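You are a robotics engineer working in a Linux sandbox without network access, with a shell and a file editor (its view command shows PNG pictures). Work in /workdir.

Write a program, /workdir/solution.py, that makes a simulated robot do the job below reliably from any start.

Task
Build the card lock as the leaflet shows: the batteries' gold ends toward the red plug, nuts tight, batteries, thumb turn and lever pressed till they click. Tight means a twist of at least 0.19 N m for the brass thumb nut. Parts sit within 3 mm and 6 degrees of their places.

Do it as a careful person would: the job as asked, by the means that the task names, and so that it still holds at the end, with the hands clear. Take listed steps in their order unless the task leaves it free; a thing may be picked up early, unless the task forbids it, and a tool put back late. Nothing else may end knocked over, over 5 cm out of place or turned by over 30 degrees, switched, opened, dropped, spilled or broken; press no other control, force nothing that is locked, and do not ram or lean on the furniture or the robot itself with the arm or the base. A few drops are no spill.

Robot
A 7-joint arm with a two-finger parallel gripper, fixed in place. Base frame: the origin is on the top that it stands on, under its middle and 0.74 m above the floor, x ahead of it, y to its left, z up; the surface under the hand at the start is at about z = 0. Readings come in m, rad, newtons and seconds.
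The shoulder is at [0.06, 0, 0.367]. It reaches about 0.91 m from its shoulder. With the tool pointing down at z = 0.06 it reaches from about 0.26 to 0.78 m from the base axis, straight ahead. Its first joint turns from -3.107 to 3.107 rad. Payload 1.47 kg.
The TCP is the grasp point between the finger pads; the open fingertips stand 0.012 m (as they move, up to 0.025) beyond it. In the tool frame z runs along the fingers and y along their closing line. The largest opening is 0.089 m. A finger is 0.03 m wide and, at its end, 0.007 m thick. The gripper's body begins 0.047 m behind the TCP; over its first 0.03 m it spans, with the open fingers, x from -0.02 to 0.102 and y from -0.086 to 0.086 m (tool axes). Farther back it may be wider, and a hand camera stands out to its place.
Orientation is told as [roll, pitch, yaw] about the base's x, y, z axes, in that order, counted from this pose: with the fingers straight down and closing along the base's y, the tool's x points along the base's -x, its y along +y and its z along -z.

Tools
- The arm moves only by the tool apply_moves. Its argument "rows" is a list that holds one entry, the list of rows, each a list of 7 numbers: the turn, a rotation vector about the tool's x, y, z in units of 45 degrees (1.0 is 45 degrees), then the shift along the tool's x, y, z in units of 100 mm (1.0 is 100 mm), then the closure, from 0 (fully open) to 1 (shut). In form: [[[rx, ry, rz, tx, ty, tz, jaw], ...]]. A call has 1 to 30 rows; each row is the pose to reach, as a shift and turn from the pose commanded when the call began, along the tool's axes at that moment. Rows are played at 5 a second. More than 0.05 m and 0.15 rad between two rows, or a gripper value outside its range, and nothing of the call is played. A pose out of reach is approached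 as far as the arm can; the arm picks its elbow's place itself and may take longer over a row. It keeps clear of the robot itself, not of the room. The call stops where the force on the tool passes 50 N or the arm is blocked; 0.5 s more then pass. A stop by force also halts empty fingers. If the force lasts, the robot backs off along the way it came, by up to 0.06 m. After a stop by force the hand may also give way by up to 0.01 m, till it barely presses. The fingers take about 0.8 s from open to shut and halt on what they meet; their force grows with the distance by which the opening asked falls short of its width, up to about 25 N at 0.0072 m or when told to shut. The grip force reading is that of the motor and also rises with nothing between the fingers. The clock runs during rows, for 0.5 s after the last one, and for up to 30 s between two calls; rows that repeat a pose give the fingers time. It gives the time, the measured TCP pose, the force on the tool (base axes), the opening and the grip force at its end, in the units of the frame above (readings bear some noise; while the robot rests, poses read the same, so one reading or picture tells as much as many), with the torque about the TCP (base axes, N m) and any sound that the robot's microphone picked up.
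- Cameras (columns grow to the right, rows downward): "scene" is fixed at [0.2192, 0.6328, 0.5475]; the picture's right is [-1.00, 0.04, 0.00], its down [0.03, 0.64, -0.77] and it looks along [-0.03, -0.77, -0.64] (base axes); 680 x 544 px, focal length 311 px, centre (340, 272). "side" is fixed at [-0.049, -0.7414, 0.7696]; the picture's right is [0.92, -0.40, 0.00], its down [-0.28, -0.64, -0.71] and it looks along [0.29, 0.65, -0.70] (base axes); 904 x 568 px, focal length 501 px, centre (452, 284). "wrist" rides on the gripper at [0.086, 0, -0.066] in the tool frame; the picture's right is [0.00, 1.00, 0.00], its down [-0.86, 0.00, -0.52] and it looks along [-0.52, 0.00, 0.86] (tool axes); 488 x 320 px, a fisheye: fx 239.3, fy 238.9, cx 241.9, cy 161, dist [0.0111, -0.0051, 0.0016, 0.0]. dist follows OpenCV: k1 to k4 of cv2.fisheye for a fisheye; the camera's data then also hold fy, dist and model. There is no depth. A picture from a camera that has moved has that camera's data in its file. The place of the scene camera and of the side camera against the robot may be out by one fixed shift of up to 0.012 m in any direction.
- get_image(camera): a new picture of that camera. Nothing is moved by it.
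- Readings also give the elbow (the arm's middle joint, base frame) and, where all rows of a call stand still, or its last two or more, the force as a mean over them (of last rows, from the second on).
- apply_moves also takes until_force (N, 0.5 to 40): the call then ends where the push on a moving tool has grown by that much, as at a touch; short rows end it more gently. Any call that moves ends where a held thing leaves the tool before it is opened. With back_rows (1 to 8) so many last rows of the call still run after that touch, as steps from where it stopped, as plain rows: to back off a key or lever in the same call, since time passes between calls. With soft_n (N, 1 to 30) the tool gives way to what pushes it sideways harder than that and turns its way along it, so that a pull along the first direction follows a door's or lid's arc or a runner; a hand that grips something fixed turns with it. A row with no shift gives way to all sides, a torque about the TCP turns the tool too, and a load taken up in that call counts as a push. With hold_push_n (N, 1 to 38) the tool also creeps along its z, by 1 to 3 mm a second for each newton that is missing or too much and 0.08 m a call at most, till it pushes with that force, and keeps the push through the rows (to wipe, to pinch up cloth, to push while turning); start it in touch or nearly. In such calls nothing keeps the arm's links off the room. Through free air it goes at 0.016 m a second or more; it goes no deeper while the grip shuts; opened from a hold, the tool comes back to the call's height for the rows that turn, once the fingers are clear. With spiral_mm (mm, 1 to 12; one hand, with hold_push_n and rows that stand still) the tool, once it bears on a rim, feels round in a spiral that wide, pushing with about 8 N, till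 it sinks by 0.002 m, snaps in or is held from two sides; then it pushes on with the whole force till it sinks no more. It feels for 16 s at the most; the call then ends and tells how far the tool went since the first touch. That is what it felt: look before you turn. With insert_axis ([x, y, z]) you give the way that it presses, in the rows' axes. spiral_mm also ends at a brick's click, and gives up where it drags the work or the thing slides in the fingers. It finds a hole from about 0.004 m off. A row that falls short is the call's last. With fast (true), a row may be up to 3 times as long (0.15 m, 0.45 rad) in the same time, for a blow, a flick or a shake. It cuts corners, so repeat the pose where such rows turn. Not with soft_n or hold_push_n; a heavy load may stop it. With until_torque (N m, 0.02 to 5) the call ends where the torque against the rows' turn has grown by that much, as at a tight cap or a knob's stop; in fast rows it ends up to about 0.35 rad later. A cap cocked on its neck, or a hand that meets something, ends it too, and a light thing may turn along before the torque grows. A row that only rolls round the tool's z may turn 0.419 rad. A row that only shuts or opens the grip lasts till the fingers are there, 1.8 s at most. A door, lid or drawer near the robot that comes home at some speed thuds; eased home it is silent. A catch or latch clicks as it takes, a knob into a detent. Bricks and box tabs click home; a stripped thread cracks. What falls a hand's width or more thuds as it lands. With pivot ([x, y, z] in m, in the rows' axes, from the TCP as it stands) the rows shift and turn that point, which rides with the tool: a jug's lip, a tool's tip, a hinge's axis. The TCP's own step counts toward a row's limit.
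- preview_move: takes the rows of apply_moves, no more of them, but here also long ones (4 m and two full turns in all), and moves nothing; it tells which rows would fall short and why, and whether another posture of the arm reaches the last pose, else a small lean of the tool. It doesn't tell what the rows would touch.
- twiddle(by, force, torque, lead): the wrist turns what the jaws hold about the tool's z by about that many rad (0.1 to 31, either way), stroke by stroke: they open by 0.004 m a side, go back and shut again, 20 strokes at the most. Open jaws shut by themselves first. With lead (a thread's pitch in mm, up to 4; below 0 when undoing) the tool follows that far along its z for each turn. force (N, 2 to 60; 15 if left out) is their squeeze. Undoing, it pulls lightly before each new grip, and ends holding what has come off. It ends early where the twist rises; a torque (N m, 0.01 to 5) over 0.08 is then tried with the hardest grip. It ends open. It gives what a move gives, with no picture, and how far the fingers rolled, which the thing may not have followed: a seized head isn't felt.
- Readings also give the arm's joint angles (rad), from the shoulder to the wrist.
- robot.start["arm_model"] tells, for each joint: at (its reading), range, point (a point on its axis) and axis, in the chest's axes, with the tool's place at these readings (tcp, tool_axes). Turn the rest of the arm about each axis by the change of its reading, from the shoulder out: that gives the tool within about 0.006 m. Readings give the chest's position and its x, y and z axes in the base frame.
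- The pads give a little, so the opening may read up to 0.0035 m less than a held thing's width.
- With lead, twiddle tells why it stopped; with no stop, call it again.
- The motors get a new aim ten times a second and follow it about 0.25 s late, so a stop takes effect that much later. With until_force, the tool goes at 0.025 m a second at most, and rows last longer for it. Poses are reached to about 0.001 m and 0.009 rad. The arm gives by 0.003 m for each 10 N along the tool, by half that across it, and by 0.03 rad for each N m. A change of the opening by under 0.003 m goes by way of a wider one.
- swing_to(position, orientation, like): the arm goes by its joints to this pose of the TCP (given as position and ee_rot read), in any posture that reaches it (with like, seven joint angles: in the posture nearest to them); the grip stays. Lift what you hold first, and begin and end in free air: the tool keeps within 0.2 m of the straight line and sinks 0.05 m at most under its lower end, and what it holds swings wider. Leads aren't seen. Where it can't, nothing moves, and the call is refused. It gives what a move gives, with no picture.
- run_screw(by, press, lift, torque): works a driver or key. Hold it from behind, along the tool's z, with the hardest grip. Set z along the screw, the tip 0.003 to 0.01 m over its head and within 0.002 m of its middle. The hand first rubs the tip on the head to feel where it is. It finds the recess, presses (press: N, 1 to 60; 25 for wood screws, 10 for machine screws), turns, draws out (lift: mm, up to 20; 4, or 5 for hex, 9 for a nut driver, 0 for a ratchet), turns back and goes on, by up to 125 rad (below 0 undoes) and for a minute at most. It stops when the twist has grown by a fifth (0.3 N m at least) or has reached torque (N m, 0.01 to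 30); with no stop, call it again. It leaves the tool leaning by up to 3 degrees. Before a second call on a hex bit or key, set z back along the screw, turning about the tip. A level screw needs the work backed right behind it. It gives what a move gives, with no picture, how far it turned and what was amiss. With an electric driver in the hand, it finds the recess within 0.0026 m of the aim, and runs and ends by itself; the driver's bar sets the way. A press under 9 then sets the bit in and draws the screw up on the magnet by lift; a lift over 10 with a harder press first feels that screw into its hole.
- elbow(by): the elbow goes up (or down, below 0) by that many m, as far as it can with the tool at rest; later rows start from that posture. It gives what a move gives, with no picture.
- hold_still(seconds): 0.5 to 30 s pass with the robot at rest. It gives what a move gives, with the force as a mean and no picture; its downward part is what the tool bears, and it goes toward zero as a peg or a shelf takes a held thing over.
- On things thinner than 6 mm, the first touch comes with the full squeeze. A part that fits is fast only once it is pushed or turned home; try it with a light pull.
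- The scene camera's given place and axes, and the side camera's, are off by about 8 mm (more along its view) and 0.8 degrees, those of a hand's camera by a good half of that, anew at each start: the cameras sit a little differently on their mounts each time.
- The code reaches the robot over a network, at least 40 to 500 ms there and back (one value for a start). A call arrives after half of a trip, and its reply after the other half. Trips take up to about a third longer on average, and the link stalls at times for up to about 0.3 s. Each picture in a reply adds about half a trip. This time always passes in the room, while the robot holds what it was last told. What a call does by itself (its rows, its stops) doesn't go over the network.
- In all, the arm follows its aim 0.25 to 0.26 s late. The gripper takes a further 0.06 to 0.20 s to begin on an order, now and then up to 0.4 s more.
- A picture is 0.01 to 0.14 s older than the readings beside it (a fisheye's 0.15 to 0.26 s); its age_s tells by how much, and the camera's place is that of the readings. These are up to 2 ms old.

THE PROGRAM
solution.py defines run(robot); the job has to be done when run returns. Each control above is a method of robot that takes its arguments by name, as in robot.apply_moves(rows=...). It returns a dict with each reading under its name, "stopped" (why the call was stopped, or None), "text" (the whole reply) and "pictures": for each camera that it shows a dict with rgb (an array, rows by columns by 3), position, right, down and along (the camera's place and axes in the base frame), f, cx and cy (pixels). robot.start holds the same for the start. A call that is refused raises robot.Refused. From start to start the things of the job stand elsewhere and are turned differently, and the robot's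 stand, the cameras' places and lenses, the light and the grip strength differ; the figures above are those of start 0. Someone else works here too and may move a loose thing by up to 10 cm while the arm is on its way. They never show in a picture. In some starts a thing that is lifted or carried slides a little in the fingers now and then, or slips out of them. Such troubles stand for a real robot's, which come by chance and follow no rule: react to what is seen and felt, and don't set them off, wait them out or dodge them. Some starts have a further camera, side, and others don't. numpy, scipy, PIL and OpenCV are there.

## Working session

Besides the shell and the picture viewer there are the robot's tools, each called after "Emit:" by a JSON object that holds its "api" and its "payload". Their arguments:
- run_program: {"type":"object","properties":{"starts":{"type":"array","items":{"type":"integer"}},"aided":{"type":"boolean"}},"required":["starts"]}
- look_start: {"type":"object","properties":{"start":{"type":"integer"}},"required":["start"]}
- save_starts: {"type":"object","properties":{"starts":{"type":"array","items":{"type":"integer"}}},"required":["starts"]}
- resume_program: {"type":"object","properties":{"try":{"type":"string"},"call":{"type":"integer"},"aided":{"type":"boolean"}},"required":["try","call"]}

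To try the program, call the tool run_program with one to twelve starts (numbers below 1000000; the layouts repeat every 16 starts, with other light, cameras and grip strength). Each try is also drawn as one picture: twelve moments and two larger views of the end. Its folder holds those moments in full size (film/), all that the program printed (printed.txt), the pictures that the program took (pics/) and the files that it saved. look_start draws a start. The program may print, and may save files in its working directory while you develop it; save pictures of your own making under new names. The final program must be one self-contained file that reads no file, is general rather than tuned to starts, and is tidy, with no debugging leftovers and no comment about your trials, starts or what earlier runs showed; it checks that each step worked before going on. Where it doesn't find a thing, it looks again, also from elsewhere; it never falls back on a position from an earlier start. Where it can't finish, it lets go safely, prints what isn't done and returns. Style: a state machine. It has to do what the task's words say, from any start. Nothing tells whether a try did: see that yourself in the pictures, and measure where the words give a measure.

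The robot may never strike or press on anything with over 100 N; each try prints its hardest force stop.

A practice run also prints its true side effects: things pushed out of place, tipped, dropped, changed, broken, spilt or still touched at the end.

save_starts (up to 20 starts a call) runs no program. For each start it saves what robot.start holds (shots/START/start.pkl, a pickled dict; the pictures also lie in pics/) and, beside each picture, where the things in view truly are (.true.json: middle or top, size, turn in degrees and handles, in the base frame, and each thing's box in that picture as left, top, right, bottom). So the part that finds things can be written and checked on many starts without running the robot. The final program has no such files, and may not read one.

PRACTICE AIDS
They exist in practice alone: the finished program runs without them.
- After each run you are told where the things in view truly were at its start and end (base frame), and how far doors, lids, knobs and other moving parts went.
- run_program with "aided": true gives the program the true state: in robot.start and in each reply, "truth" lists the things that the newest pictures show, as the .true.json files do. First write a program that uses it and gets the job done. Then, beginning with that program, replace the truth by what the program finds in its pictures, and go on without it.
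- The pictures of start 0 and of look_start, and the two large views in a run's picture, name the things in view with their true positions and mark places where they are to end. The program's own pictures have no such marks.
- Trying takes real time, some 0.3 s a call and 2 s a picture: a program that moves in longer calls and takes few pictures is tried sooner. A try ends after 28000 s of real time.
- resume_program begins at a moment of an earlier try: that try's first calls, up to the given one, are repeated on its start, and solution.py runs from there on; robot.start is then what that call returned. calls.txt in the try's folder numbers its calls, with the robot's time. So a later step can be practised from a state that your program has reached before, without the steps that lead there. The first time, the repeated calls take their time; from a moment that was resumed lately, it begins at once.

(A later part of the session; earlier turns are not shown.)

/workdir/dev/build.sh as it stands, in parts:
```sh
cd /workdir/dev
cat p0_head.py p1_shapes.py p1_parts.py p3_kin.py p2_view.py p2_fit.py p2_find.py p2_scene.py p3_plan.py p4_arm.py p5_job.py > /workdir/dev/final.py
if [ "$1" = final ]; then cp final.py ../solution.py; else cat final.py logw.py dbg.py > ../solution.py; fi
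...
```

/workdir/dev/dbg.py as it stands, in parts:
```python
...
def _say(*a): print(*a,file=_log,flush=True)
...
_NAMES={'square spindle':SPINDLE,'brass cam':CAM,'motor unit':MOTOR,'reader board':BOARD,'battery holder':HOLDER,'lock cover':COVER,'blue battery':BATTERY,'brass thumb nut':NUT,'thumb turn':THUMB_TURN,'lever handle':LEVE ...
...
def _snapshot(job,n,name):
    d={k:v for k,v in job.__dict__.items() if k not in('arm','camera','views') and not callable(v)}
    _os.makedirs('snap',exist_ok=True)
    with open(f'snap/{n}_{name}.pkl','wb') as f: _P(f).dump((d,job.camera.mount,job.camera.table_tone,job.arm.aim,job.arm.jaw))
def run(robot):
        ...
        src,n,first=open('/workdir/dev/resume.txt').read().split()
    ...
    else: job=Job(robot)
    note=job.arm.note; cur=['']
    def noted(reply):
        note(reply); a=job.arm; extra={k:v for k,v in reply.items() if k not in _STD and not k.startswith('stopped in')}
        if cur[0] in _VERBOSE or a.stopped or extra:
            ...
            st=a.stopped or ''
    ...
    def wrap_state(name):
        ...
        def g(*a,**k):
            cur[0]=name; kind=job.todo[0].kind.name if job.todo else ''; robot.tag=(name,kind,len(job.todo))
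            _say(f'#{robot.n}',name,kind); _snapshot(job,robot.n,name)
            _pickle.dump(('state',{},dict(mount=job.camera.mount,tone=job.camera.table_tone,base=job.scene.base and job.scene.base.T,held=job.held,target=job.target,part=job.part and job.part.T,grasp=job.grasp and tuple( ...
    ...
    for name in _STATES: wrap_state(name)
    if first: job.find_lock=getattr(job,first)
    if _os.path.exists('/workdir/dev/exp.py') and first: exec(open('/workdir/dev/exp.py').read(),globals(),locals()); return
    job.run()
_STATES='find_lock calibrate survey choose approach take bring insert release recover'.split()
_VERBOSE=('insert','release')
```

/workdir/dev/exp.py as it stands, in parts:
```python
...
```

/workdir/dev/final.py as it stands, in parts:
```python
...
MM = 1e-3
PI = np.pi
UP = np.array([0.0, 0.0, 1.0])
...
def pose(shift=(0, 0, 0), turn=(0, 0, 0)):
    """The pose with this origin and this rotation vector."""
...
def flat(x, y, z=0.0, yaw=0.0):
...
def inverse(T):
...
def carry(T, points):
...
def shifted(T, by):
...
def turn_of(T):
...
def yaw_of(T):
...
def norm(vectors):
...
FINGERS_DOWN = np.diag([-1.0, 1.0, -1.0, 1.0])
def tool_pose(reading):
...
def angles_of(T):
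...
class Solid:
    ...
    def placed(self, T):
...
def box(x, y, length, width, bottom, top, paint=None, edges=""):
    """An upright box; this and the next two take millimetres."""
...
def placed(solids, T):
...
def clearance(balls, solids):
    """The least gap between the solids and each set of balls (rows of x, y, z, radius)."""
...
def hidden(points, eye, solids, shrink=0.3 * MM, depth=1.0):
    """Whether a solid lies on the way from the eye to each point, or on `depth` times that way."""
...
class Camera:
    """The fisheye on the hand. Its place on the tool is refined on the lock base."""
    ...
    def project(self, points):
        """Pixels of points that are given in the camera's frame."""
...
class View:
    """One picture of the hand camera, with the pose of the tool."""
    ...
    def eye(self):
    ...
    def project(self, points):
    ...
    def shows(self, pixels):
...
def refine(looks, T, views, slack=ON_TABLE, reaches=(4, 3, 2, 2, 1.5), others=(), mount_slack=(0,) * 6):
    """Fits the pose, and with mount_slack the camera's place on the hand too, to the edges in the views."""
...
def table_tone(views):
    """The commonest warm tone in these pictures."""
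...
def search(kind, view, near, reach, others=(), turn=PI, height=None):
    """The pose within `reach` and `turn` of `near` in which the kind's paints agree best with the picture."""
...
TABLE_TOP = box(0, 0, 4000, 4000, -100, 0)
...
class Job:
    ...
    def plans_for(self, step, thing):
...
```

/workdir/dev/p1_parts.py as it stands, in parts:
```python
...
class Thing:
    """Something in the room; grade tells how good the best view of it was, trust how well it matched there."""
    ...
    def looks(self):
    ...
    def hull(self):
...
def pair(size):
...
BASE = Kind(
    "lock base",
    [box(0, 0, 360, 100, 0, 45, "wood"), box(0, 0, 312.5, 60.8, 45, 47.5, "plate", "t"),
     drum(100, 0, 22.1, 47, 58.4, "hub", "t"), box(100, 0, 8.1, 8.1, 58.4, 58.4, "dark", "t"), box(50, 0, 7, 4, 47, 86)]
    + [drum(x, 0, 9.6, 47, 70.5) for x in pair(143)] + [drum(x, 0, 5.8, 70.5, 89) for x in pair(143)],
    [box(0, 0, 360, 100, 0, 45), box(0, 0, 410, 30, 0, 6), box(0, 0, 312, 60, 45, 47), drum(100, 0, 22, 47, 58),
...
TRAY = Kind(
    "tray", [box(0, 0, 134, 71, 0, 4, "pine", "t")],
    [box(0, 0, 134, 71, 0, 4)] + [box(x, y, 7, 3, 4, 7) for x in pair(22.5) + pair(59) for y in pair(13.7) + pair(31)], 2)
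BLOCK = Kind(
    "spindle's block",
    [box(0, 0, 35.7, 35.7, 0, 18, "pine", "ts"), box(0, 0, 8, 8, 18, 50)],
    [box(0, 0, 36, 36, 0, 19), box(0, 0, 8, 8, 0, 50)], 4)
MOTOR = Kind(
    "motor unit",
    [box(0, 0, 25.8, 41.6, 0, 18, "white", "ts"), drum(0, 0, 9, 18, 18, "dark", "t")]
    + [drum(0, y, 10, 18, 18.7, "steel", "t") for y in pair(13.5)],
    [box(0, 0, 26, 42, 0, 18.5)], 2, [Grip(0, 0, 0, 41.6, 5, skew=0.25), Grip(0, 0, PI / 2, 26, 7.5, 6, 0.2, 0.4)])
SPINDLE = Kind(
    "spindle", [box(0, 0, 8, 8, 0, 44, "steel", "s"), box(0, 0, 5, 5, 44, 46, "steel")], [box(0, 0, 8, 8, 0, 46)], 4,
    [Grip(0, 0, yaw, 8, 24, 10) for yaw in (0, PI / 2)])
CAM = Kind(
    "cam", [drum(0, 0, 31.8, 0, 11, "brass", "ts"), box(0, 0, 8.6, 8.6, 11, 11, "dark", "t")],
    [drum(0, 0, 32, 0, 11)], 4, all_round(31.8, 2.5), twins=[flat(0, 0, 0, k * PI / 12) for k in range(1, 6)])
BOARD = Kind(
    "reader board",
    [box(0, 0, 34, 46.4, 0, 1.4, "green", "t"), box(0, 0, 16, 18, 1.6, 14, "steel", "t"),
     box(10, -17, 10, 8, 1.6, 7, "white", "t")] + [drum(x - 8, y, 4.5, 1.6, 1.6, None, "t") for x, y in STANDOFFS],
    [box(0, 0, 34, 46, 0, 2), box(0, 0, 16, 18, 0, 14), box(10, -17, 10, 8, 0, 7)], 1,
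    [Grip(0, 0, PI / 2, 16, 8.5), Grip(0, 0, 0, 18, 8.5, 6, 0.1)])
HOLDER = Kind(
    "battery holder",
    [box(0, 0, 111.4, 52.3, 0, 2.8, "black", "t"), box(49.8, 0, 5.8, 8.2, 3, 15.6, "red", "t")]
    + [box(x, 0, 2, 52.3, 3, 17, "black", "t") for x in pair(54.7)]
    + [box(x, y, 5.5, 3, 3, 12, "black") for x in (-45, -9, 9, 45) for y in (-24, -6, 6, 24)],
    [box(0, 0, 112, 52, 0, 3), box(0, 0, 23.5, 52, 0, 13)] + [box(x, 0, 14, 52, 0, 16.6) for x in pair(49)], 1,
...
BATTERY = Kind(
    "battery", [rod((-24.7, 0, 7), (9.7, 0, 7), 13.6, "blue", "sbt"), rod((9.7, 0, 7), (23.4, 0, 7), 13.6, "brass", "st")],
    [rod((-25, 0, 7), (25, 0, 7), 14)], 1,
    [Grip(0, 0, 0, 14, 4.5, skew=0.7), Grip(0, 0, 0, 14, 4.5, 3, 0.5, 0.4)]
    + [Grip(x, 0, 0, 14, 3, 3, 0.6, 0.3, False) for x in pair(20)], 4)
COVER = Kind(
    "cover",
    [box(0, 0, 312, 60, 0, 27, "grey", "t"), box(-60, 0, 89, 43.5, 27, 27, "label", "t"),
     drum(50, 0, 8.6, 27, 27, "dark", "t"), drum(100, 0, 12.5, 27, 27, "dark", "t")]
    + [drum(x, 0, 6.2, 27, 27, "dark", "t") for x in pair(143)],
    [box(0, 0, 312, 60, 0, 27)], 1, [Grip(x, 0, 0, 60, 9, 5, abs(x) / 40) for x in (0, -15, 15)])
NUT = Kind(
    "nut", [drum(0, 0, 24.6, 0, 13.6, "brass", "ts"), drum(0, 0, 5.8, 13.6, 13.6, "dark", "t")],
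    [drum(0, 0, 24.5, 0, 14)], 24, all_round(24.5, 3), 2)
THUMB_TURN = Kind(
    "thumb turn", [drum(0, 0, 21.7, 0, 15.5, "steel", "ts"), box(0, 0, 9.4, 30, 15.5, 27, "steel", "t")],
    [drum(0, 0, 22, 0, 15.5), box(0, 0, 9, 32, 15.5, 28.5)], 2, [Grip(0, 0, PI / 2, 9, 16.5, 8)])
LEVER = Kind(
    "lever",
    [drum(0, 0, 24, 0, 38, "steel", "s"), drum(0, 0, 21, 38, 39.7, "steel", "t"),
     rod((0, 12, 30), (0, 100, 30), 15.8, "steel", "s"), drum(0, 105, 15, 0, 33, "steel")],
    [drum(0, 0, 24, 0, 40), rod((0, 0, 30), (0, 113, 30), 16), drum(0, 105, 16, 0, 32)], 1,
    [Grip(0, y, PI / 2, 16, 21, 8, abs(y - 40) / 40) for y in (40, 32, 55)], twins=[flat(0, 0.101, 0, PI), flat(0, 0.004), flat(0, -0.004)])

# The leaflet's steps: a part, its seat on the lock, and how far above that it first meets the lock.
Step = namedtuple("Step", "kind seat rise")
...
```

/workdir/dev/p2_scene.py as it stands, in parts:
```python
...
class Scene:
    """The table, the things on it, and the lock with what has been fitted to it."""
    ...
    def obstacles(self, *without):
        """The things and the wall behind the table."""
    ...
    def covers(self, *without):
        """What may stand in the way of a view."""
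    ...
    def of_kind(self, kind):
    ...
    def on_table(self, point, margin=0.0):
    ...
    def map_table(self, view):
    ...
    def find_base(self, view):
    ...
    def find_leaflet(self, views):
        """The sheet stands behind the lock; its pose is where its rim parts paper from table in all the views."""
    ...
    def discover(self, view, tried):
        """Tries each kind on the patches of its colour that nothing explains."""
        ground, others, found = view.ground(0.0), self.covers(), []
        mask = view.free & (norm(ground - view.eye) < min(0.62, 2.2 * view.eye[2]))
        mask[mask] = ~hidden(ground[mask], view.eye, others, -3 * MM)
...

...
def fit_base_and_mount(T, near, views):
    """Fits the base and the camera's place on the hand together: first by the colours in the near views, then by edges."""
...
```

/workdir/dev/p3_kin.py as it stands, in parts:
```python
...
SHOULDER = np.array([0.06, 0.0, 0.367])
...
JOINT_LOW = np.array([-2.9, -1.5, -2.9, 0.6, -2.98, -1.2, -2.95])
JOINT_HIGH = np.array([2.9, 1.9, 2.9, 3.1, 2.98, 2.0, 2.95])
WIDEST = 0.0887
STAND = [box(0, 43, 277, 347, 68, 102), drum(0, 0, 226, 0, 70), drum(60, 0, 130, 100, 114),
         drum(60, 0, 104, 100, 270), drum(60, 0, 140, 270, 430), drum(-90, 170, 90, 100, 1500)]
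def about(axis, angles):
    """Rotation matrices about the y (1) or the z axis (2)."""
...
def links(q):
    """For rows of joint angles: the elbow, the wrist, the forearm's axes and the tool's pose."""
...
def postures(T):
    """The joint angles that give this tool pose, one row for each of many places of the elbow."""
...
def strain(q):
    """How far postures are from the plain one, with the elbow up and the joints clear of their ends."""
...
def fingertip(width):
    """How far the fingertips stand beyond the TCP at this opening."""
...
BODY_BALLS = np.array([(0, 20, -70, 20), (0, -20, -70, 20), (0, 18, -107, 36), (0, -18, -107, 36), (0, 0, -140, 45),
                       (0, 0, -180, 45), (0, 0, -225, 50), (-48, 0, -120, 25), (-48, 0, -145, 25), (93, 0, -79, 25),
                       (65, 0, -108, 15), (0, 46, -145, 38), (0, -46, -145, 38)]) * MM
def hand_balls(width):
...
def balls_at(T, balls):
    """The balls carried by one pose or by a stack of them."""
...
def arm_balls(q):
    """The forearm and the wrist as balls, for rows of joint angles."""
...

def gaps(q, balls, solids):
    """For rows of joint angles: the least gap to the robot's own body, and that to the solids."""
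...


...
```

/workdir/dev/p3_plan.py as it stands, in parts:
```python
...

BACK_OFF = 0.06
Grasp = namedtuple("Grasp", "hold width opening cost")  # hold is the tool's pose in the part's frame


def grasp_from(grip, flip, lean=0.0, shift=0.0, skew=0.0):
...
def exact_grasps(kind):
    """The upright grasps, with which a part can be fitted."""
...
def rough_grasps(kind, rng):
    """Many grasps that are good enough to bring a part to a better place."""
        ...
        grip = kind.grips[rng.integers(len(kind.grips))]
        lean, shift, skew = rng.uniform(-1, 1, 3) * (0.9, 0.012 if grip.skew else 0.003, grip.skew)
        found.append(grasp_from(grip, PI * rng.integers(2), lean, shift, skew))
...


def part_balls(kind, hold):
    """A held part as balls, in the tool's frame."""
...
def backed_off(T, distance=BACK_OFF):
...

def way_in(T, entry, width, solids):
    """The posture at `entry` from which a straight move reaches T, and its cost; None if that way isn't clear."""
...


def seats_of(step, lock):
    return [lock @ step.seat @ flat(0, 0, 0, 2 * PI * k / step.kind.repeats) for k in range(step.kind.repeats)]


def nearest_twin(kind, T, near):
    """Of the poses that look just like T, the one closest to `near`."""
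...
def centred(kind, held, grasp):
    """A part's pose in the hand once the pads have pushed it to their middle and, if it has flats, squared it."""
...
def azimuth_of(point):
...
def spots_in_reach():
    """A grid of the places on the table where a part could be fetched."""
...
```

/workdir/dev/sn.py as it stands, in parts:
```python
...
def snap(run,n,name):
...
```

View /workdir/v/a.png

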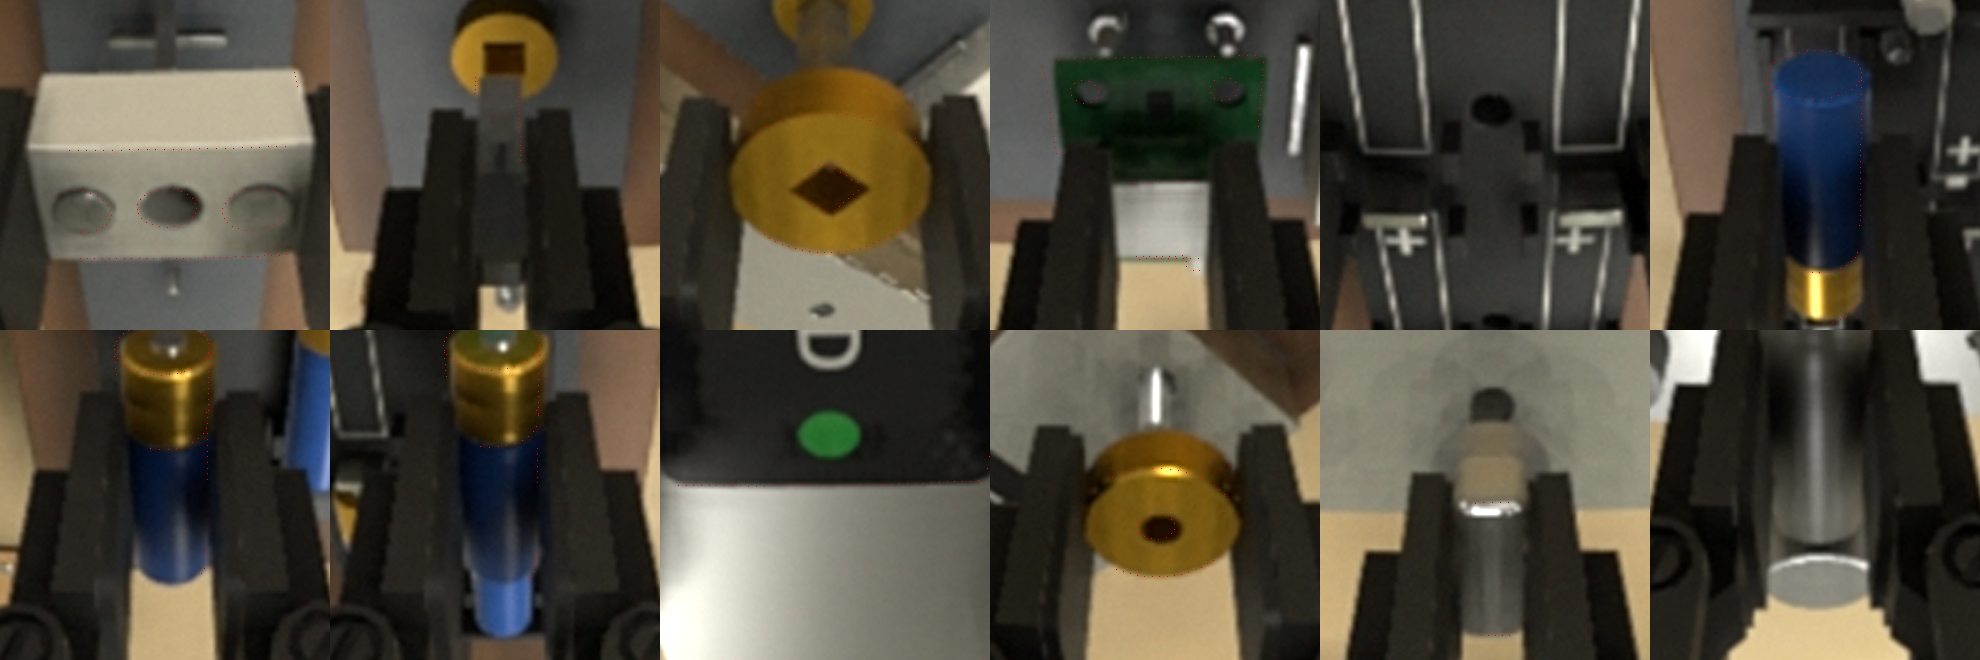

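```bash
cd /workdir/dev
python3 - <<'E'
s=open('p3_kin.py').read()
a=s.index('def gaps(q, balls, solids):')
s=s[:a]+'''class Space:
    """The postures and the ways that are open to the arm among some solids; the hand and its load are given as balls.
    Shunned postures are those that the robot has refused or failed to work from."""

    TRAVEL = np.array([1, 1.5, 0.7, 1.5, 0.4, 0.5, 0.2])
    MARGIN = 0.022

    def __init__(self, balls, solids, shunned):
        self.balls, self.solids, self.shunned = balls, solids, np.reshape(shunned, (-1, 7))

    def gaps(self, q):
        """For rows of joint angles: the least gap to the robot's own body, and that to the solids."""
        moving = np.concatenate([balls_at(links(q)[3], self.balls), arm_balls(q)], 1)
        housing = SHOULDER + 0.05 * about(2, q[:, 0])[:, :, 1]
        own = (norm(moving[..., :3] - housing[:, None]) - moving[..., 3]).min(1) - 0.06
        return np.minimum(own, clearance(moving, STAND)), clearance(moving, self.solids)

    def is_shunned(self, q):
        return (abs(q[:, None] - self.shunned).max(-1) < 0.2).any(1)

    def posture(self, T, near=None, pull=3.0, margin=0.004):
        """The easiest clear posture for this pose, drawn toward a given one, and its cost."""
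        q = postures(T)
        q = q[~self.is_shunned(q)]
        costs = strain(q) + (0 if near is None else pull * norm(q - near))
        order = np.argsort(costs)
        for batch in (order[:6], order[6::3]):
            if len(batch):
                own, _ = Space(self.balls, [], []).gaps(q[batch])
                good = (own > margin) & (clearance(arm_balls(q[batch]), self.solids) > 0.015)
                if good.any():
                    return q[batch[good.argmax()]], costs[batch[good.argmax()]]
        return None, np.inf

    def is_clear(self, a, b):
        """Whether the straight way in joint space keeps clear; close to its ends it may be as tight as they are."""
        count = int(norm((b - a) * [1, 1, 0.7, 0.8, 0.4, 0.5, 0.3]) / 0.03) + 3
        q = a + np.linspace(0, 1, count)[:, None] * (b - a)
        if (links(q)[3][:, 2, 2] > -0.35).any() or (self.is_shunned(q) & (abs(q - a).max(1) > 0.3)).any():
            return False
        eased = 0.002 * np.arange(count)
        return all((gap > np.minimum(wanted, np.minimum(gap[0] + eased, gap[-1] + eased[::-1]) - 0.004)).all()
                   for gap, wanted in zip(self.gaps(q), (0.015, self.MARGIN)))

    def stations(self, start, goal):
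        """Postures above the two ends and between them, and a few in the open."""
        wishes = []
        for q, T in zip((start, goal), links(np.array([start, goal]))[3]):
            out = (T[:3, 3] - SHOULDER) * [1, 1, 0]
            wishes += [(shifted(T, rise * UP + out * (radius / norm(out) - 1)), q) for rise in (0, 0.04, 0.09, 0.16, 0.26)
                       for radius in {norm(out), np.clip(norm(out), 0.25, 0.55), 0.33}]
        for q in (start + share * (goal - start) for share in (0.25, 0.5, 0.75)):
            T = links(q[None])[3][0]
            wishes += [(shifted(T, (height - T[2, 3]) * UP), q) for height in (0.16, 0.25, 0.35)]
        for azimuth, height, roll in itertools.product((-1.0, 0.0, 1.0), (0.2, 0.33), (-2, 0, 2)):
            wishes.append((flat(0.06, 0, height, azimuth) @ flat(0.33, 0, 0, PI + roll) @ FINGERS_DOWN, None))
        found = [self.posture(T, q, margin=0.02)[0] for T, q in wishes]
        return np.reshape([q for q in found if q is not None], (-1, 7))

    def scatter(self, start, goal, rng):
        """Random postures round the straight way, most of them near its ends."""
        shares = rng.uniform(-0.5, 1.5, (400, 1)).clip(0, 1)
        q = start + shares * (goal - start) + rng.normal(size=(400, 7)) * rng.uniform(0.05, 0.4, (400, 1))
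        return q[((q > JOINT_LOW) & (q < JOINT_HIGH)).all(1)]

    def route(self, start, goal):
        """Postures that lead from start to goal on clear straight ways, or None."""
        if self.is_clear(start, goal):
            return [goal]
        nodes, verdicts, rng = np.array([start, goal]), {}, np.random.default_rng(0)
        for attempt in range(4):
            more = self.scatter(start, goal, rng) if attempt else self.stations(start, goal)
            own, other = self.gaps(more)
            nodes = np.vstack([nodes, more[(own > 0.02) & (other > self.MARGIN) & ~self.is_shunned(more)][:60]])
            lengths = norm((nodes[:, None] - nodes) * self.TRAVEL) + 0.25
            for (i, j), clear in verdicts.items():
                lengths[i, j] = lengths[j, i] = lengths[i, j] if clear else np.inf
            for _ in range(250):
                total, before = dijkstra(lengths, indices=1, return_predecessors=True)
                if not np.isfinite(total[0]):
                    break
                path = [0]
                while path[-1] != 1:
                    path.append(before[path[-1]])
                for i, j in zip(path, path[1:]):
                    verdicts[i, j] = verdicts.get((i, j)) or self.is_clear(nodes[i], nodes[j])
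                    if not verdicts[i, j]:
                        lengths[i, j] = lengths[j, i] = np.inf
                        break
                else:
                    return list(nodes[path[1:]])
        return None
'''
open('p3_kin.py','w').write(s)

s=open('p3_plan.py').read()
a=s.index('def way_in('); b=s.index('def seats_of(')
s=s[:a]+'''def way_in(T, entry, width, solids, shunned, near=None):
    """The posture at `entry` from which a straight move reaches T, and its cost; None if that way isn't clear."""
    balls = hand_balls(width)
    stack = np.array([shifted(T, (entry[:3, 3] - T[:3, 3]) * share) for share in (0, 0.15, 0.4, 0.7, 1)])
    own = clearance(balls_at(stack, balls), STAND).min()
    if own < 0.004:
        return None, np.inf
    fingers = clearance(balls_at(stack, balls[:-len(BODY_BALLS)]), solids).min()
    body = clearance(balls_at(stack, BODY_BALLS), solids + [TABLE_TOP]).min()
    if fingers < 0.0005 or body < 0.006:
        return None, np.inf
    space = Space(balls, solids + [TABLE_TOP], shunned)
    q, cost = space.posture(T, near, 0.15)
    if q is None:
        return None, np.inf
    first, _ = space.posture(entry, q, margin=0.008)
    if first is None or abs(first - q)[[1, 3, 4, 5]].max() > 0.8:
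        return None, np.inf
    return first, cost + 200 * max(0, 0.004 - fingers) + 30 * max(0, 0.02 - body) + 100 * max(0, 0.015 - own)


'''+s[b:]
s=s.replace("BACK_OFF = 0.06\n","BACK_OFF = 0.06\nTABLE_TOP = box(0, 0, 4000, 4000, -100, 0)\n")
s=s.replace("rng.uniform(-1, 1, 3) * (0.9, 0.012","rng.uniform(-1, 1, 3) * (1.1, 0.012")
open('p3_plan.py','w').write(s)

s=open('p1_parts.py').read()
a=s.index("# The leaflet's steps")
s=s[:a]+'''# The leaflet's steps: a part, its seat on the lock, how far above the seat it first meets the lock (rise) and comes to
# rest (rest), and how it is made fast from there.
Step = namedtuple("Step", "kind seat rise rest fastening", defaults=(0.0, None))
STEPS = ([Step(MOTOR, flat(0.05, 0, 0.047), 0.039), Step(SPINDLE, flat(0.1, 0, 0.047), 0.011),
          Step(CAM, flat(0.1, 0, 0.058), 0.035), Step(BOARD, flat(0.008, 0, 0.052), 0.008),
          Step(HOLDER, flat(-0.074, 0, 0.047), 0.009)]
         + [Step(BATTERY, flat(-0.074 + x, y, 0.0507), 0.0135, 0.0047, "click") for x in pair(0.027) for y in pair(0.015)]
         + [Step(COVER, flat(0, 0, 0.047), 0.046)]
         + [Step(NUT, flat(x, 0, 0.074), 0.0155, 0.0065, "thread") for x in pair(0.143)]
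         + [Step(THUMB_TURN, flat(0.05, 0, 0.074), 0.014, 0.001, "click"),
            Step(LEVER, flat(0.1, 0, 0.074), 0.019, 0.001, "click")])
'''
open('p1_parts.py','w').write(s)

s=open('p2_scene.py').read()
s=s.replace('''        ground, others, found = view.ground(0.0), self.covers(), []
''','''        dubious = [thing for thing in self.things if len(self.of_kind(thing.kind)) > thing.kind.count]
        ground, others, found = view.ground(0.0), self.covers(*dubious), []
''')
open('p2_scene.py','w').write(s)
E
cat > p4_arm.py <<'E'


# ---------------------------------------------------------------- driving the arm

class Setback(Exception):
    """A move or a check didn't work out."""


class OutOfReach(Setback):
    """The arm couldn't follow a straight move from its present posture."""


class Arm:
    """The robot's controls in terms of poses. `aim` is the pose commanded, `at` the pose measured."""

    def __init__(self, robot):
        self.robot, self.jaw, self.has_clicked = robot, 0.0, False
        self.note(robot.start)
        self.aim = self.at.copy()

    def note(self, reply):
        self.at, self.q = tool_pose(reply), np.array(reply["joint angles"])
        self.width, self.force = reply["grip_width"], np.array(reply["ft_force"])
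        self.stopped = reply["stopped"] or ""
        self.fell_short = any("out of reach" in name for name in reply)
        for sound in re.findall("snap|click|pop", str(reply.get("heard"))):
            self.has_clicked = sound != "pop"

    def call(self, control, **arguments):
        self.note(getattr(self.robot, control)(**arguments))
        if self.stopped or self.fell_short:
            self.aim = self.at.copy()
        if "left the tool" in self.stopped:
            raise Setback("the part slipped out of the fingers")
        if self.fell_short:
            raise OutOfReach("a pose was out of reach")

    def move(self, T, step=0.015, rest=1, **options):
        """Goes straight to the pose; tells whether it got there without a stop."""
        way = inverse(self.aim) @ T
        turn, shift = turn_of(way), way[:3, 3]
        count = max(1, int(np.ceil(max(norm(shift) / step, norm(turn) / 0.1))))
        done = min(count, 30 - rest)
        rows = [[*(turn * k / count / (PI / 4)).tolist(), *(shift * k / count / 0.1).tolist(), self.jaw]
                for k in range(1, done + 1)]
        self.call("apply_moves", rows=[rows + rows[-1:] * rest], **options)
        if self.stopped:
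            return False
        self.aim = self.aim @ pose(shift * done / count, turn * done / count)
        return done == count or self.move(T, step, rest, **options)

    def must_move(self, T, **options):
        if not self.move(T, **options):
            raise Setback(f"the hand was stopped: {self.stopped}")

    def rise(self, height, **options):
        self.must_move(shifted(self.aim, UP * height), **options)

    def push(self, T, force, step=0.0015):
        """Goes toward the pose until the push has grown to this force, and then stops leaning."""
        if self.move(T, step, until_force=force) and norm((self.aim - self.at)[:3, 3]) > 0.002:
            self.move(self.at)

    def feel(self, radius):
        """Bears down lightly and feels round for the hole."""
        self.move(self.aim, rest=5, hold_push_n=9.0, spiral_mm=radius / MM, insert_axis=(-self.aim[2, :3]).tolist())
        self.aim = self.at.copy()

    def corrected(self, T, gain=0.8):
        """The pose to command for T, given how far the hand now lies off its aim."""
        off = inverse(self.at) @ self.aim
        return T @ pose(gain * off[:3, 3].clip(-0.003, 0.003), gain * turn_of(off).clip(-0.02, 0.02))

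    def swing(self, q):
        """Goes to a posture close by; tells whether the robot agreed to."""
        T = links(q[None])[3][0]
        try:
            self.call("swing_to", position=T[:3, 3].tolist(), orientation=angles_of(T).tolist(), like=q.tolist())
        except self.robot.Refused:
            return False
        if self.stopped:
            raise Setback(f"the arm was stopped: {self.stopped}")
        self.aim = T
        return True

    def open_to(self, width):
        jaw = float(np.clip(1 - width / WIDEST, 0, 1))
        if jaw != self.jaw:
            self.jaw = jaw
            self.move(self.aim)

    def screw(self, torque):
        """Turns what is between the fingers for a while; tells whether the twist has reached the torque."""
        self.call("twiddle", by=31.0, force=15.0, torque=torque, lead=1.0)
        self.aim, self.jaw = self.at.copy(), 1 - self.width / WIDEST
        return "torque asked for" in self.stopped

    def picture(self):
        self.call("hold_still", seconds=0.5)
        return self.robot.get_image(camera="wrist")["pictures"]["wrist"]["rgb"]
E
cat > p5_job.py <<'E'


# ---------------------------------------------------------------- the job

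HOVER = 0.014
NUT_TORQUE = 0.28
MOST_SETBACKS = 25
LOW_THINGS = box(0, 0, 4000, 4000, -100, 25)  # what may lie on the table unseen


class Job:
    """The state machine. Each state is a method that returns the next one; a Setback leads to `recover`."""

    def __init__(self, robot):
        self.arm, self.camera, self.scene = Arm(robot), Camera(robot.start), Scene()
        self.rng, self.todo, self.views, self.shunned = np.random.default_rng(0), list(STEPS), [], []
        self.source = self.part = self.grasp = self.held = self.target = self.entry = self.after_take = None
        self.unseen = self.focus = None
        self.setbacks = self.sweeps = self.tries = 0
        self.has_overview = False

    def run(self):
        state = self.find_lock
        while state:
            try:
                state = state()
            except (Setback, self.arm.robot.Refused) as setback:
                print("Setback:", setback)
                self.setbacks += 1
                self.shunned += [self.entry] * (isinstance(setback, OutOfReach) and self.entry is not None)
                state = None if state == self.finish else self.recover if self.setbacks < MOST_SETBACKS else self.finish
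        print("Not done: " + ", ".join(step.kind.name for step in self.todo) if self.todo else "The lock is built.")

    @property
    def step(self):
        return self.todo[0]

    # ------------------------------------------------------------ getting about and looking

    def space(self):
        balls = hand_balls(self.arm.width)
        if self.held is not None:
            balls = np.vstack([balls, part_balls(self.part.kind, inverse(self.held))])
        return Space(balls, self.scene.obstacles() + [LOW_THINGS], self.shunned)

    def travel(self, goal):
        """Goes to the posture, in pieces short enough to leave the robot no choice of way; tells whether it got there."""
        self.entry = goal
        for _ in range(4):
            way = self.space().route(self.arm.q, goal)
            if way is None:
                break
            pieces = [q for a, b in zip([self.arm.q] + way, way)
                      for q in np.linspace(a, b, int(abs(b - a)[:6].max() / 1.2) + 2)[1:]]
            refused = next((q for q in pieces if not self.arm.swing(q)), None)
            if refused is None:
                return True
            self.shunned.append(refused)
        self.shunned.append(goal)
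        return False

    def view(self):
        return View(self.camera, self.arm.picture(), self.arm.at, self.arm.width)

    def look_at(self, point, distance, yaws=None, leans=(0.3, 0.1, 0.5, -0.1, -0.4, 0.8)):
        """A view with the point near its middle, or None if there is no such place for the hand."""
        space, best = self.space(), (np.inf, None)
        screens = [solid for solid in self.scene.covers() if solid.distance(point) > 0.015]
        ahead = carry(self.camera.mount, np.array([0, -0.13, 0.99]) * distance)
        yaws = azimuth_of(point) + PI + np.arange(-3, 5) * PI / 4 if yaws is None else yaws
        for (rank, lean), yaw in itertools.product(enumerate(leans), yaws):
            T = flat(0, 0, 0, yaw) @ pose(turn=(0, lean, 0)) @ FINGERS_DOWN
            T = shifted(T, point - T[:3, :3] @ ahead)
            if (0.2 * rank < best[0] and clearance(balls_at(T, space.balls), space.solids) > 0.02
                    and not hidden(point[None], (T @ self.camera.mount)[:3, 3], screens, -0.008)[0]):
                q, cost = space.posture(T, self.arm.q, 0.1, 0.025)
                best = (cost + 0.2 * rank, q) if cost + 0.2 * rank < best[0] else best
        return self.view() if best[1] is not None and self.travel(best[1]) else None

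    def observe(self, view):
        self.scene.observe(view)
        spots = self.unseen
        self.unseen = spots[~(view.shows(view.project(spots)) & ~hidden(spots, view.eye, self.scene.covers(), 0.003)
                              & (norm(spots - view.eye) < min(0.48, 1.45 * view.eye[2])))]

    def suspect(self, point, radius):
        """Something has changed round this point, so it has to be looked at again."""
        spots = spots_in_reach()
        self.focus = point * [1, 1, 0]
        self.unseen = np.unique(np.vstack([self.unseen, spots[norm(spots - self.focus) < radius]]), axis=0)

    # ------------------------------------------------------------ states: getting to know the room

    def find_lock(self):
        arm, scene = self.arm, self.scene
        arm.open_to(WIDEST)
        arm.rise(max(0, 0.32 - arm.aim[2, 3]), step=0.04, rest=0)
        self.views = []
        for azimuth, radius in ((-0.6, 0.3), (0.6, 0.3), (0, 0.3), (-1.3, 0.35), (1.3, 0.35), (-0.5, 0.45), (0.5, 0.45)):
            point = carry(flat(*SHOULDER[:2], 0, azimuth), (radius, 0, 0)) + self.rng.normal(0, 0.02 * bool(self.setbacks), 3)
            view = self.look_at(point, 0.42, [azimuth + PI], [0.2])
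            self.views += [view] * (view is not None)
            if len(self.views) > 1:
                self.camera.table_tone = table_tone(self.views)
                for view in self.views:
                    scene.map_table(view)
                    scene.find_base(view)
                if scene.base:
                    scene.find_leaflet(self.views)
                    return self.calibrate
        raise Setback("the lock base wasn't found")

    def calibrate(self):
        """Looks at the base from several sides, and fits its pose and the camera's place on the hand together."""
        scene, near, given = self.scene, [], self.camera.mount
        for x, yaw in ((0.1, 0), (0.1, PI / 2), (0.1, PI), (-0.1, PI), (-0.1, PI / 2), (-0.1, 0)):
            yaws = yaw_of(scene.facing) + yaw + np.array([0, 0.4, -0.4])
            view = self.look_at(carry(scene.facing, (x, 0, 0.047)), 0.19, yaws, [0, 0.2, -0.2])
            near += [view] * (view is not None)
        self.views += near
        fit = fit_base_and_mount(scene.base.T, near, self.views)
        if fit.match < 0.6:
            scene.base, self.camera.mount = None, given
            raise Setback("the lock base doesn't match its pictures")
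        scene.base.T, scene.table = fit.T, scene.table[:0]
        scene.find_leaflet(self.views)
        self.unseen, self.focus = spots_in_reach(), fit.T[:3, 3]
        for view in self.views:
            scene.map_table(view)
        for view in self.views:
            self.observe(view)
        return self.survey

    def survey(self):
        """Looks closely at what is in doubt, and where it hasn't looked yet, until the parts needed are known."""
        scene = self.scene
        needed = [source_kind(step) for step in self.todo[:1 if self.has_overview else None]]
        missing = [kind for kind in needed if sum(thing.is_sure for thing in scene.of_kind(kind)) < needed.count(kind)]
        if not missing:
            self.has_overview, self.sweeps = True, 0
            return self.choose
        doubtful = [thing for kind in missing for thing in scene.of_kind(kind) if not thing.is_sure and thing.visits < 2]
        spots = self.unseen[[scene.on_table(spot) for spot in self.unseen]] if len(self.unseen) else self.unseen
        if doubtful:
            doubtful[0].visits += 1
            point, distance = doubtful[0].T[:3, 3] + 0.01 * UP, 0.27 - 0.04 * doubtful[0].visits
        elif len(spots):
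            weights = np.exp(-norm(spots - self.focus) / 0.2)
            point, distance = spots[((norm(spots[:, None] - spots) < 0.15) @ weights).argmax()], 0.32
            self.unseen = self.unseen[norm(self.unseen - point) > 0.05]
        else:
            return self.start_afresh
        self.arm.open_to(WIDEST)
        view = self.look_at(point, distance)
        if view:
            self.observe(view)
        return self.survey

    def start_afresh(self):
        """The whole table has been looked over in vain: forgets what may be mistaken, and looks once more."""
        self.sweeps += self.has_overview
        if self.sweeps > 2:
            print(f"No {self.step.kind.name} was found.")
            return self.finish
        if self.has_overview:
            self.scene.things = [thing for thing in self.scene.things if thing.kind.radius > 0.05 and thing.is_sure]
            self.suspect(self.focus, 2.0)
        self.has_overview = True
        return self.survey

    # ------------------------------------------------------------ states: fetching a part

    def part_at(self, thing):
        if thing.kind is BLOCK:
            return Thing(SPINDLE, thing.T @ flat(0, 0, 0.004))
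        lifted = any(solid.distance(thing.T[:3, 3]) < 0 for tray in self.scene.of_kind(TRAY) for solid in tray.hull()[:1])
        return Thing(thing.kind, flat(*thing.T[:2, 3], 0.004 * lifted, yaw_of(thing.T)))

    def seat_for(self, hold, width):
        """The cheapest of the step's seats for a part held like this: its cost, its pose and the posture above it."""
        step, solids, best = self.step, self.scene.obstacles(), (np.inf, None, None)
        for seat in seats_of(step, self.scene.base.T):
            T = seat @ hold
            lowest = shifted(T, UP * (0.011 if step.kind is BATTERY else step.rest))
            q, cost = way_in(lowest, shifted(T, UP * (step.rise + HOVER)), width + 0.006, solids, self.shunned,
                             None if self.held is None else self.arm.q)
            best = (cost, seat, q) if cost < best[0] else best
        return best

    def way_to(self, thing, grasp, near=None):
        T = self.part_at(thing).T @ grasp.hold
        solids = self.scene.obstacles(thing) + placed(BLOCK.hull[:1], thing.T) * (thing.kind is BLOCK)
        return way_in(T, backed_off(T), grasp.opening, solids, self.shunned, near)

    def exact_plans(self, thing):
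        """The grasps with which the thing can be both taken and fitted."""
        for grasp in exact_grasps(self.step.kind):
            if self.way_to(thing, grasp)[0] is not None:
                seat_cost, seat, above = self.seat_for(grasp.hold, grasp.width)
                if seat is not None:
                    entry, cost = self.way_to(thing, grasp, above)
                    yield Plan(grasp.cost + cost + seat_cost - thing.trust, thing, grasp, entry)

    def rough_plans(self, thing):
        """The grasps with which the thing can at least be taken."""
        for grasp in rough_grasps(self.step.kind, self.rng):
            entry, cost = self.way_to(thing, grasp)
            if entry is not None:
                yield Plan(grasp.cost + cost, thing, grasp, entry)

    def choose(self):
        """Picks the part and the grasp for the next step, and goes there."""
        things = [thing for thing in self.scene.of_kind(source_kind(self.step)) if thing.is_sure]
        for plans_for, self.after_take in ((self.exact_plans, self.bring), (self.rough_plans, self.set_down)):
            plans = [plan for thing in things for plan in itertools.islice(plans_for(thing), 24) if plan.entry is not None]
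            if plans:
                _, self.source, self.grasp, entry = min(plans, key=lambda plan: plan.cost)
                self.arm.open_to(self.grasp.opening)
                if not self.travel(entry):
                    raise Setback(f"no way to the {self.step.kind.name}")
                return self.approach
        for thing in things:
            thing.grade = thing.visits = 0
        raise Setback(f"no grasp for the {self.step.kind.name}")

    def approach(self):
        """Measures the part from close by, twice on the way down, and follows it if it has moved a little."""
        arm, scene, thing = self.arm, self.scene, self.source
        for distance in (0.025, 0.0):
            planned, grade = self.part_at(thing).T, thing.grade
            thing.grade = 0
            self.observe(self.view())
            thing.grade = thing.grade or grade
            if thing not in scene.things or norm((thing.T - planned)[:2, 3]) > 0.005:
                arm.must_move(backed_off(planned @ self.grasp.hold), rest=0)
                self.suspect(planned[:3, 3], 0.13)
                return self.survey
            thing.T = nearest_twin(thing.kind, thing.T, planned)
            self.part = self.part_at(thing)
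            T = self.part.T @ self.grasp.hold
            if distance:
                arm.must_move(backed_off(T, distance + 0.02), rest=0)
                arm.must_move(backed_off(T, distance), step=0.01, until_force=6.0)
        arm.must_move(arm.corrected(backed_off(T, 0.004)), step=0.004, until_force=6.0)
        arm.move(arm.corrected(T), step=0.002, until_force=4.0)
        return self.take

    def take(self):
        arm, part, grasp = self.arm, self.part, self.grasp
        held = inverse(arm.at) @ part.T
        arm.open_to(0)
        if not -0.0045 < arm.width - grasp.width < 0.003:
            raise Setback(f"the fingers closed to {arm.width / MM:.0f} mm on the {part.kind.name}")
        self.held, self.tries = centred(part.kind, held, grasp), 0
        if self.source.kind is not BLOCK:
            self.scene.things.remove(self.source)
        self.focus = part.T[:3, 3]
        arm.must_move(shifted(backed_off(arm.aim, 0.016), UP * 0.004), step=0.005, rest=0)
        arm.must_move(backed_off(arm.aim, BACK_OFF - 0.02))
        return self.after_take

    def free_places(self):
        """Poses for the held part on open table in easy reach, the nearest first."""
        kind, scene, spots = self.part.kind, self.scene, spots_in_reach()
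        reach = norm((spots - SHOULDER)[:, :2])
        spots = spots[(reach > 0.27) & (reach < 0.6) & (norm(spots[:, None] - self.unseen).min(1, initial=1) > 0.03)]
        outline, solids = part_balls(kind, np.eye(4)), scene.obstacles() + STAND
        for spot in spots[np.argsort(norm(spots - self.arm.at[:3, 3]))]:
            for turn in np.array([0, 1, -1, 2, -2, 3, -3, 4]) * PI / 4:
                T = flat(*spot[:2], 0, yaw_of(self.arm.at @ self.held) + turn)
                if scene.on_table(spot, kind.radius + 0.04) and clearance(balls_at(T, outline), solids) > 0.03:
                    yield T

    def set_down(self):
        """Puts the part on a free place, where it can be taken properly."""
        arm, kind = self.arm, self.part.kind
        for place in itertools.islice(self.free_places(), 200):
            T = place @ self.grasp.hold
            entry, cost = way_in(T, backed_off(T), self.grasp.opening, self.scene.obstacles(), self.shunned)
            if cost < 1.0 and self.travel(entry):
                arm.must_move(backed_off(T, 0.025), rest=0)
                arm.push(shifted(T, -UP * 0.002), 4.0, 0.003)
                arm.open_to(self.grasp.opening)
                self.held = None
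                self.scene.things.append(Thing(kind, place, 0.0))
                arm.must_move(backed_off(arm.aim))
                self.suspect(place[:3, 3], 0.08)
                return self.survey
        raise Setback(f"no place to put the {kind.name} down")

    # ------------------------------------------------------------ states: fitting a part

    def bring(self):
        _, self.target, above = self.seat_for(inverse(self.held), self.grasp.width)
        if above is None:
            raise Setback(f"the {self.step.kind.name} can't be fitted as it is held")
        return self.align if self.travel(above) else self.bring

    def align(self):
        """Measures how the part lies in the fingers; small differences are left to the sense of touch."""
        kind, view = self.part.kind, self.view()
        if self.arm.width < self.grasp.width - 0.005:
            raise Setback(f"the {kind.name} is no longer in the fingers")
        fit = refine(placed(kind.looks, self.held), view.tool, [view], (0.002, 0.0005, 0.003, 0, 0.04, 0.1 * (kind is CAM)),
                     (8, 6, 4, 3, 2, 1.5))
        change = np.r_[(inverse(view.tool) @ fit.T)[:3, 3], turn_of(inverse(view.tool) @ fit.T)]
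        change *= (abs(change) > np.maximum(3 * fit.spread, (0.0012, 1, 0.001, 1, 0.05, 0.01))) * (fit.match > 0.5)
        self.held = pose(change[:3], change[3:]) @ self.held
        return self.insert

    def height_left(self):
        return (self.arm.at @ self.held)[2, 3] - self.target[2, 3] - self.step.rest

    def insert(self):
        """Lowers the part onto its seat, and feels for the hole if it stands on the rim."""
        arm, step = self.arm, self.step
        T = self.target @ inverse(self.held)
        arm.has_clicked = False
        if all(arm.move(arm.corrected(shifted(T, UP * (step.rise + above))), 0.003, until_force=5.0) for above in (0.006, 0.002)):
            arm.push(arm.corrected(shifted(T, UP * (step.rest - 0.003))), 5.0)
        if self.height_left() > 0.002:
            arm.feel(0.003 + 0.0015 * self.tries)
        if self.height_left() < 0.0045:
            return self.tighten if step.fastening == "thread" else self.release
        self.tries += 1
        arm.must_move(shifted(T, UP * (step.rise + HOVER)), step=0.005)
        if self.tries > 2:
            raise Setback(f"the {step.kind.name} doesn't go on")
        return self.align

    def tighten(self):
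        for _ in range(6):
            if self.arm.screw(NUT_TORQUE):
                return self.release
        raise Setback("the nut doesn't get tight")

    def release(self):
        arm, step = self.arm, self.step
        if step.fastening == "click" and step.kind is not BATTERY:
            arm.push(shifted(arm.aim, -UP * 0.012), 18.0, 0.001)
        arm.open_to(max(arm.width, self.grasp.width + 0.008))
        self.held = None
        arm.rise(0.01, step=0.005, rest=0)
        arm.rise(0.04)
        return self.press if step.fastening == "click" and not arm.has_clicked else self.verify

    def press(self):
        """Presses the part home with the shut fingertips."""
        arm, kind = self.arm, self.step.kind
        T = self.target @ flat(0, 0, kind.height + fingertip(0), yaw_of(self.grasp.hold @ FINGERS_DOWN)) @ FINGERS_DOWN
        arm.open_to(0)
        arm.must_move(shifted(T, UP * 0.025))
        arm.push(arm.corrected(shifted(T, -UP * 0.012)), 3.0)
        arm.push(shifted(arm.aim, -UP * 0.018), 30.0, 0.001)
        arm.must_move(shifted(T, UP * 0.045))
        arm.open_to(0.05)
        return self.verify

    def verify(self):
        """Looks at the part on its seat."""
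        step, view = self.step, self.view()
        others = placed(BASE.looks[4:], self.scene.base.T) * (step.kind not in (NUT, THUMB_TURN, LEVER))
        seen = search(step.kind, view, self.target, 0.004, [], 0.1)
        fit = refine(step.kind.looks, self.target, [view], (0.001, 0.001, 0, 0, 0, 0.03), (4, 3, 2, 1.5), others)
        print(step.kind.name, f"{seen.score:.2f} {fit.match:.2f} {norm((fit.T - self.target)[:2, 3]) / MM:.1f}", self.arm.has_clicked)
        if seen.score < 0.3 or fit.match < 0.3:
            raise Setback(f"the {step.kind.name} isn't on its seat")
        self.scene.fitted.append(Thing(step.kind, self.target))
        self.todo.pop(0)
        return self.survey if self.todo else self.finish

    # ------------------------------------------------------------ states: setbacks and the end

    def recover(self):
        """Gets clear. A part that is still held is put down; one that was lost is looked for."""
        arm = self.arm
        if self.unseen is None:
            return self.find_lock
        if self.held is not None and arm.width > self.grasp.width - 0.005:
            return self.set_down
        place = arm.at[:3, 3] if self.held is None else (arm.at[:3, 3] + self.focus) / 2
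        self.suspect(place, 0.15 + norm(place - arm.at[:3, 3]))
        self.held = None
        if self.source in self.scene.things:
            self.source.grade = self.source.visits = 0
        arm.open_to(max(arm.width + 0.006, self.grasp.opening if self.grasp else 0))
        if arm.at[2, 3] < 0.13:
            arm.move(backed_off(arm.aim, 0.05), step=0.008)
        return self.survey

    def finish(self):
        """Lets go of what is held, on the table, and lifts the hand clear."""
        if self.held is not None:
            self.set_down()
        self.arm.move(backed_off(self.arm.aim, 0.03))


def run(robot):
    Job(robot).run()
E
python3 - <<'E'
s=open('/workdir/dev/p3_plan.py').read()
s=s.replace('''  # hold is the tool's pose in the part's frame
''','''  # hold is the tool's pose in the part's frame
Plan = namedtuple("Plan", "cost thing grasp entry")  # entry is the posture from which the hand goes in
''')
s=s.replace('''def seats_of(''','''def source_kind(step):
    return BLOCK if step.kind is SPINDLE else step.kind


def seats_of(''')
open('/workdir/dev/p3_plan.py','w').write(s)
s=open('/workdir/dev/dbg.py').read()
s=s.replace("_STATES='find_lock calibrate survey choose approach take bring insert release recover'.split()","_STATES='find_lock calibrate survey start_afresh choose approach take set_down bring align insert tighten release press verify recover finish'.split()\n_LIMIT=1700")
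s=s.replace("_VERBOSE=('insert','release')","_VERBOSE=('insert','release','press','tighten')")
s=s.replace("        note(reply); a=job.arm;","        note(reply); a=job.arm; clock[0]=reply['time']\n        if cur[0]=='align' and job.held is not None and reply.get('truth'):\n            P=a.at@job.held; c=[t for t in reply['truth'] if _NAMES.get(t['name']) is job.part.kind]\n            if c: t=min(c,key=lambda t:norm(P[:2,3]-t['centre'][:2])); _say('    inhand',(a.at[:3,:3].T@(np.r_[t['centre'][:2],t['foot_top_z'][0]]-carry(P,(0,0.0505*(job.part.kind is LEVER),0)))*1e3).round(1),'tilt',t['tilt'])\n        if 'left the tool' in a.stopped: _say('    DROP',[t for t in reply.get('truth') or [] if _NAMES.get(t['name']) is job.part.kind],a.at[:3,3])\n       ")
s=s.replace("note=job.arm.note; cur=['']","note=job.arm.note; cur=['']; clock=[0]; t0=_time.time()")
s=s.replace("            _say(f'#{robot.n}',name,kind);","            if clock[0]>_LIMIT+(robot.start['time'] if first else 0): print('TIME CAP'); return None\n            _say(f'#{robot.n}',name,kind,f't{clock[0]:.0f} r{_time.time()-t0:.0f}');")
s=s.replace("and not callable(v)}","and not callable(v)}; d['_after']=getattr(job.after_take,'__name__',None)")
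s=s.replace("    if first: job.find_lock=getattr(job,first)","    if first: job.after_take=getattr(job,job._after or 'bring'); job.find_lock=getattr(job,first)")
open('/workdir/dev/dbg.py','w').write(s)
E
rm -f exp.py; bash build.sh && grep -n "note(reply); a" -A6 dbg.py | cut -c1-120
cat > t42.py <<'E'
exec(open('sn.py').read())
def load(run,n,name):
    job=snap(run,n,name); job.todo=STEPS[14-len(job.todo):]; return job
job=load('014_start48',157,'bring'); t=time.time(); _,T,q=job.seat_for(inverse(job.held),job.grasp.width); w=job.space().route(job.arm.q,q); print(np.array(w),time.time()-t)
job=load('014_start55',320,'choose'); t=time.time()
for th in job.scene.of_kind(BATTERY):
    P=list(itertools.islice(job.rough_plans(th),24)); print(th.T[:2,3],len(P),time.time()-t)
    p=min(P,key=lambda p:p.cost); print(p.cost,p.grasp.cost,p.grasp.opening,p.entry,(th.T@p.grasp.hold)[:3,:3])
E
python3 t42.py
```

```text
32:        note(reply); a=job.arm; clock[0]=reply['time']
33-        if cur[0]=='align' and job.held is not None and reply.get('truth'):
34-            P=a.at@job.held; c=[t for t in reply['truth'] if _NAMES.get(t['name']) is job.part.kind]
35-            if c: t=min(c,key=lambda t:norm(P[:2,3]-t['centre'][:2])); _say('    inhand',(a.at[:3,:3].T@(np.r_[t['cen
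36-        if 'left the tool' in a.stopped: _say('    DROP',[t for t in reply.get('truth') or [] if _NAMES.get(t['name']
37-        extra={k:v for k,v in reply.items() if k not in _STD and not k.startswith('stopped in')}
38-        if cur[0] in _VERBOSE or a.stopped or extra:
[[ 1.26 -0.45 -1.06  2.69 -0.57  0.78 -0.89]
 [ 0.99 -0.44 -1.12  3.09 -1.03  0.46 -0.68]] 0.3687613010406494
[ 0.17 -0.01] 24 1.116762399673462
2.5546504119081255 1.8000000000000003 0.02 [ 0.41  0.1   0.14  2.88 -0.38  0.76 -0.09] [[ 0.45  0.84 -0.31]
 [ 0.69 -0.54 -0.47]
 [-0.56  0.   -0.83]]
```

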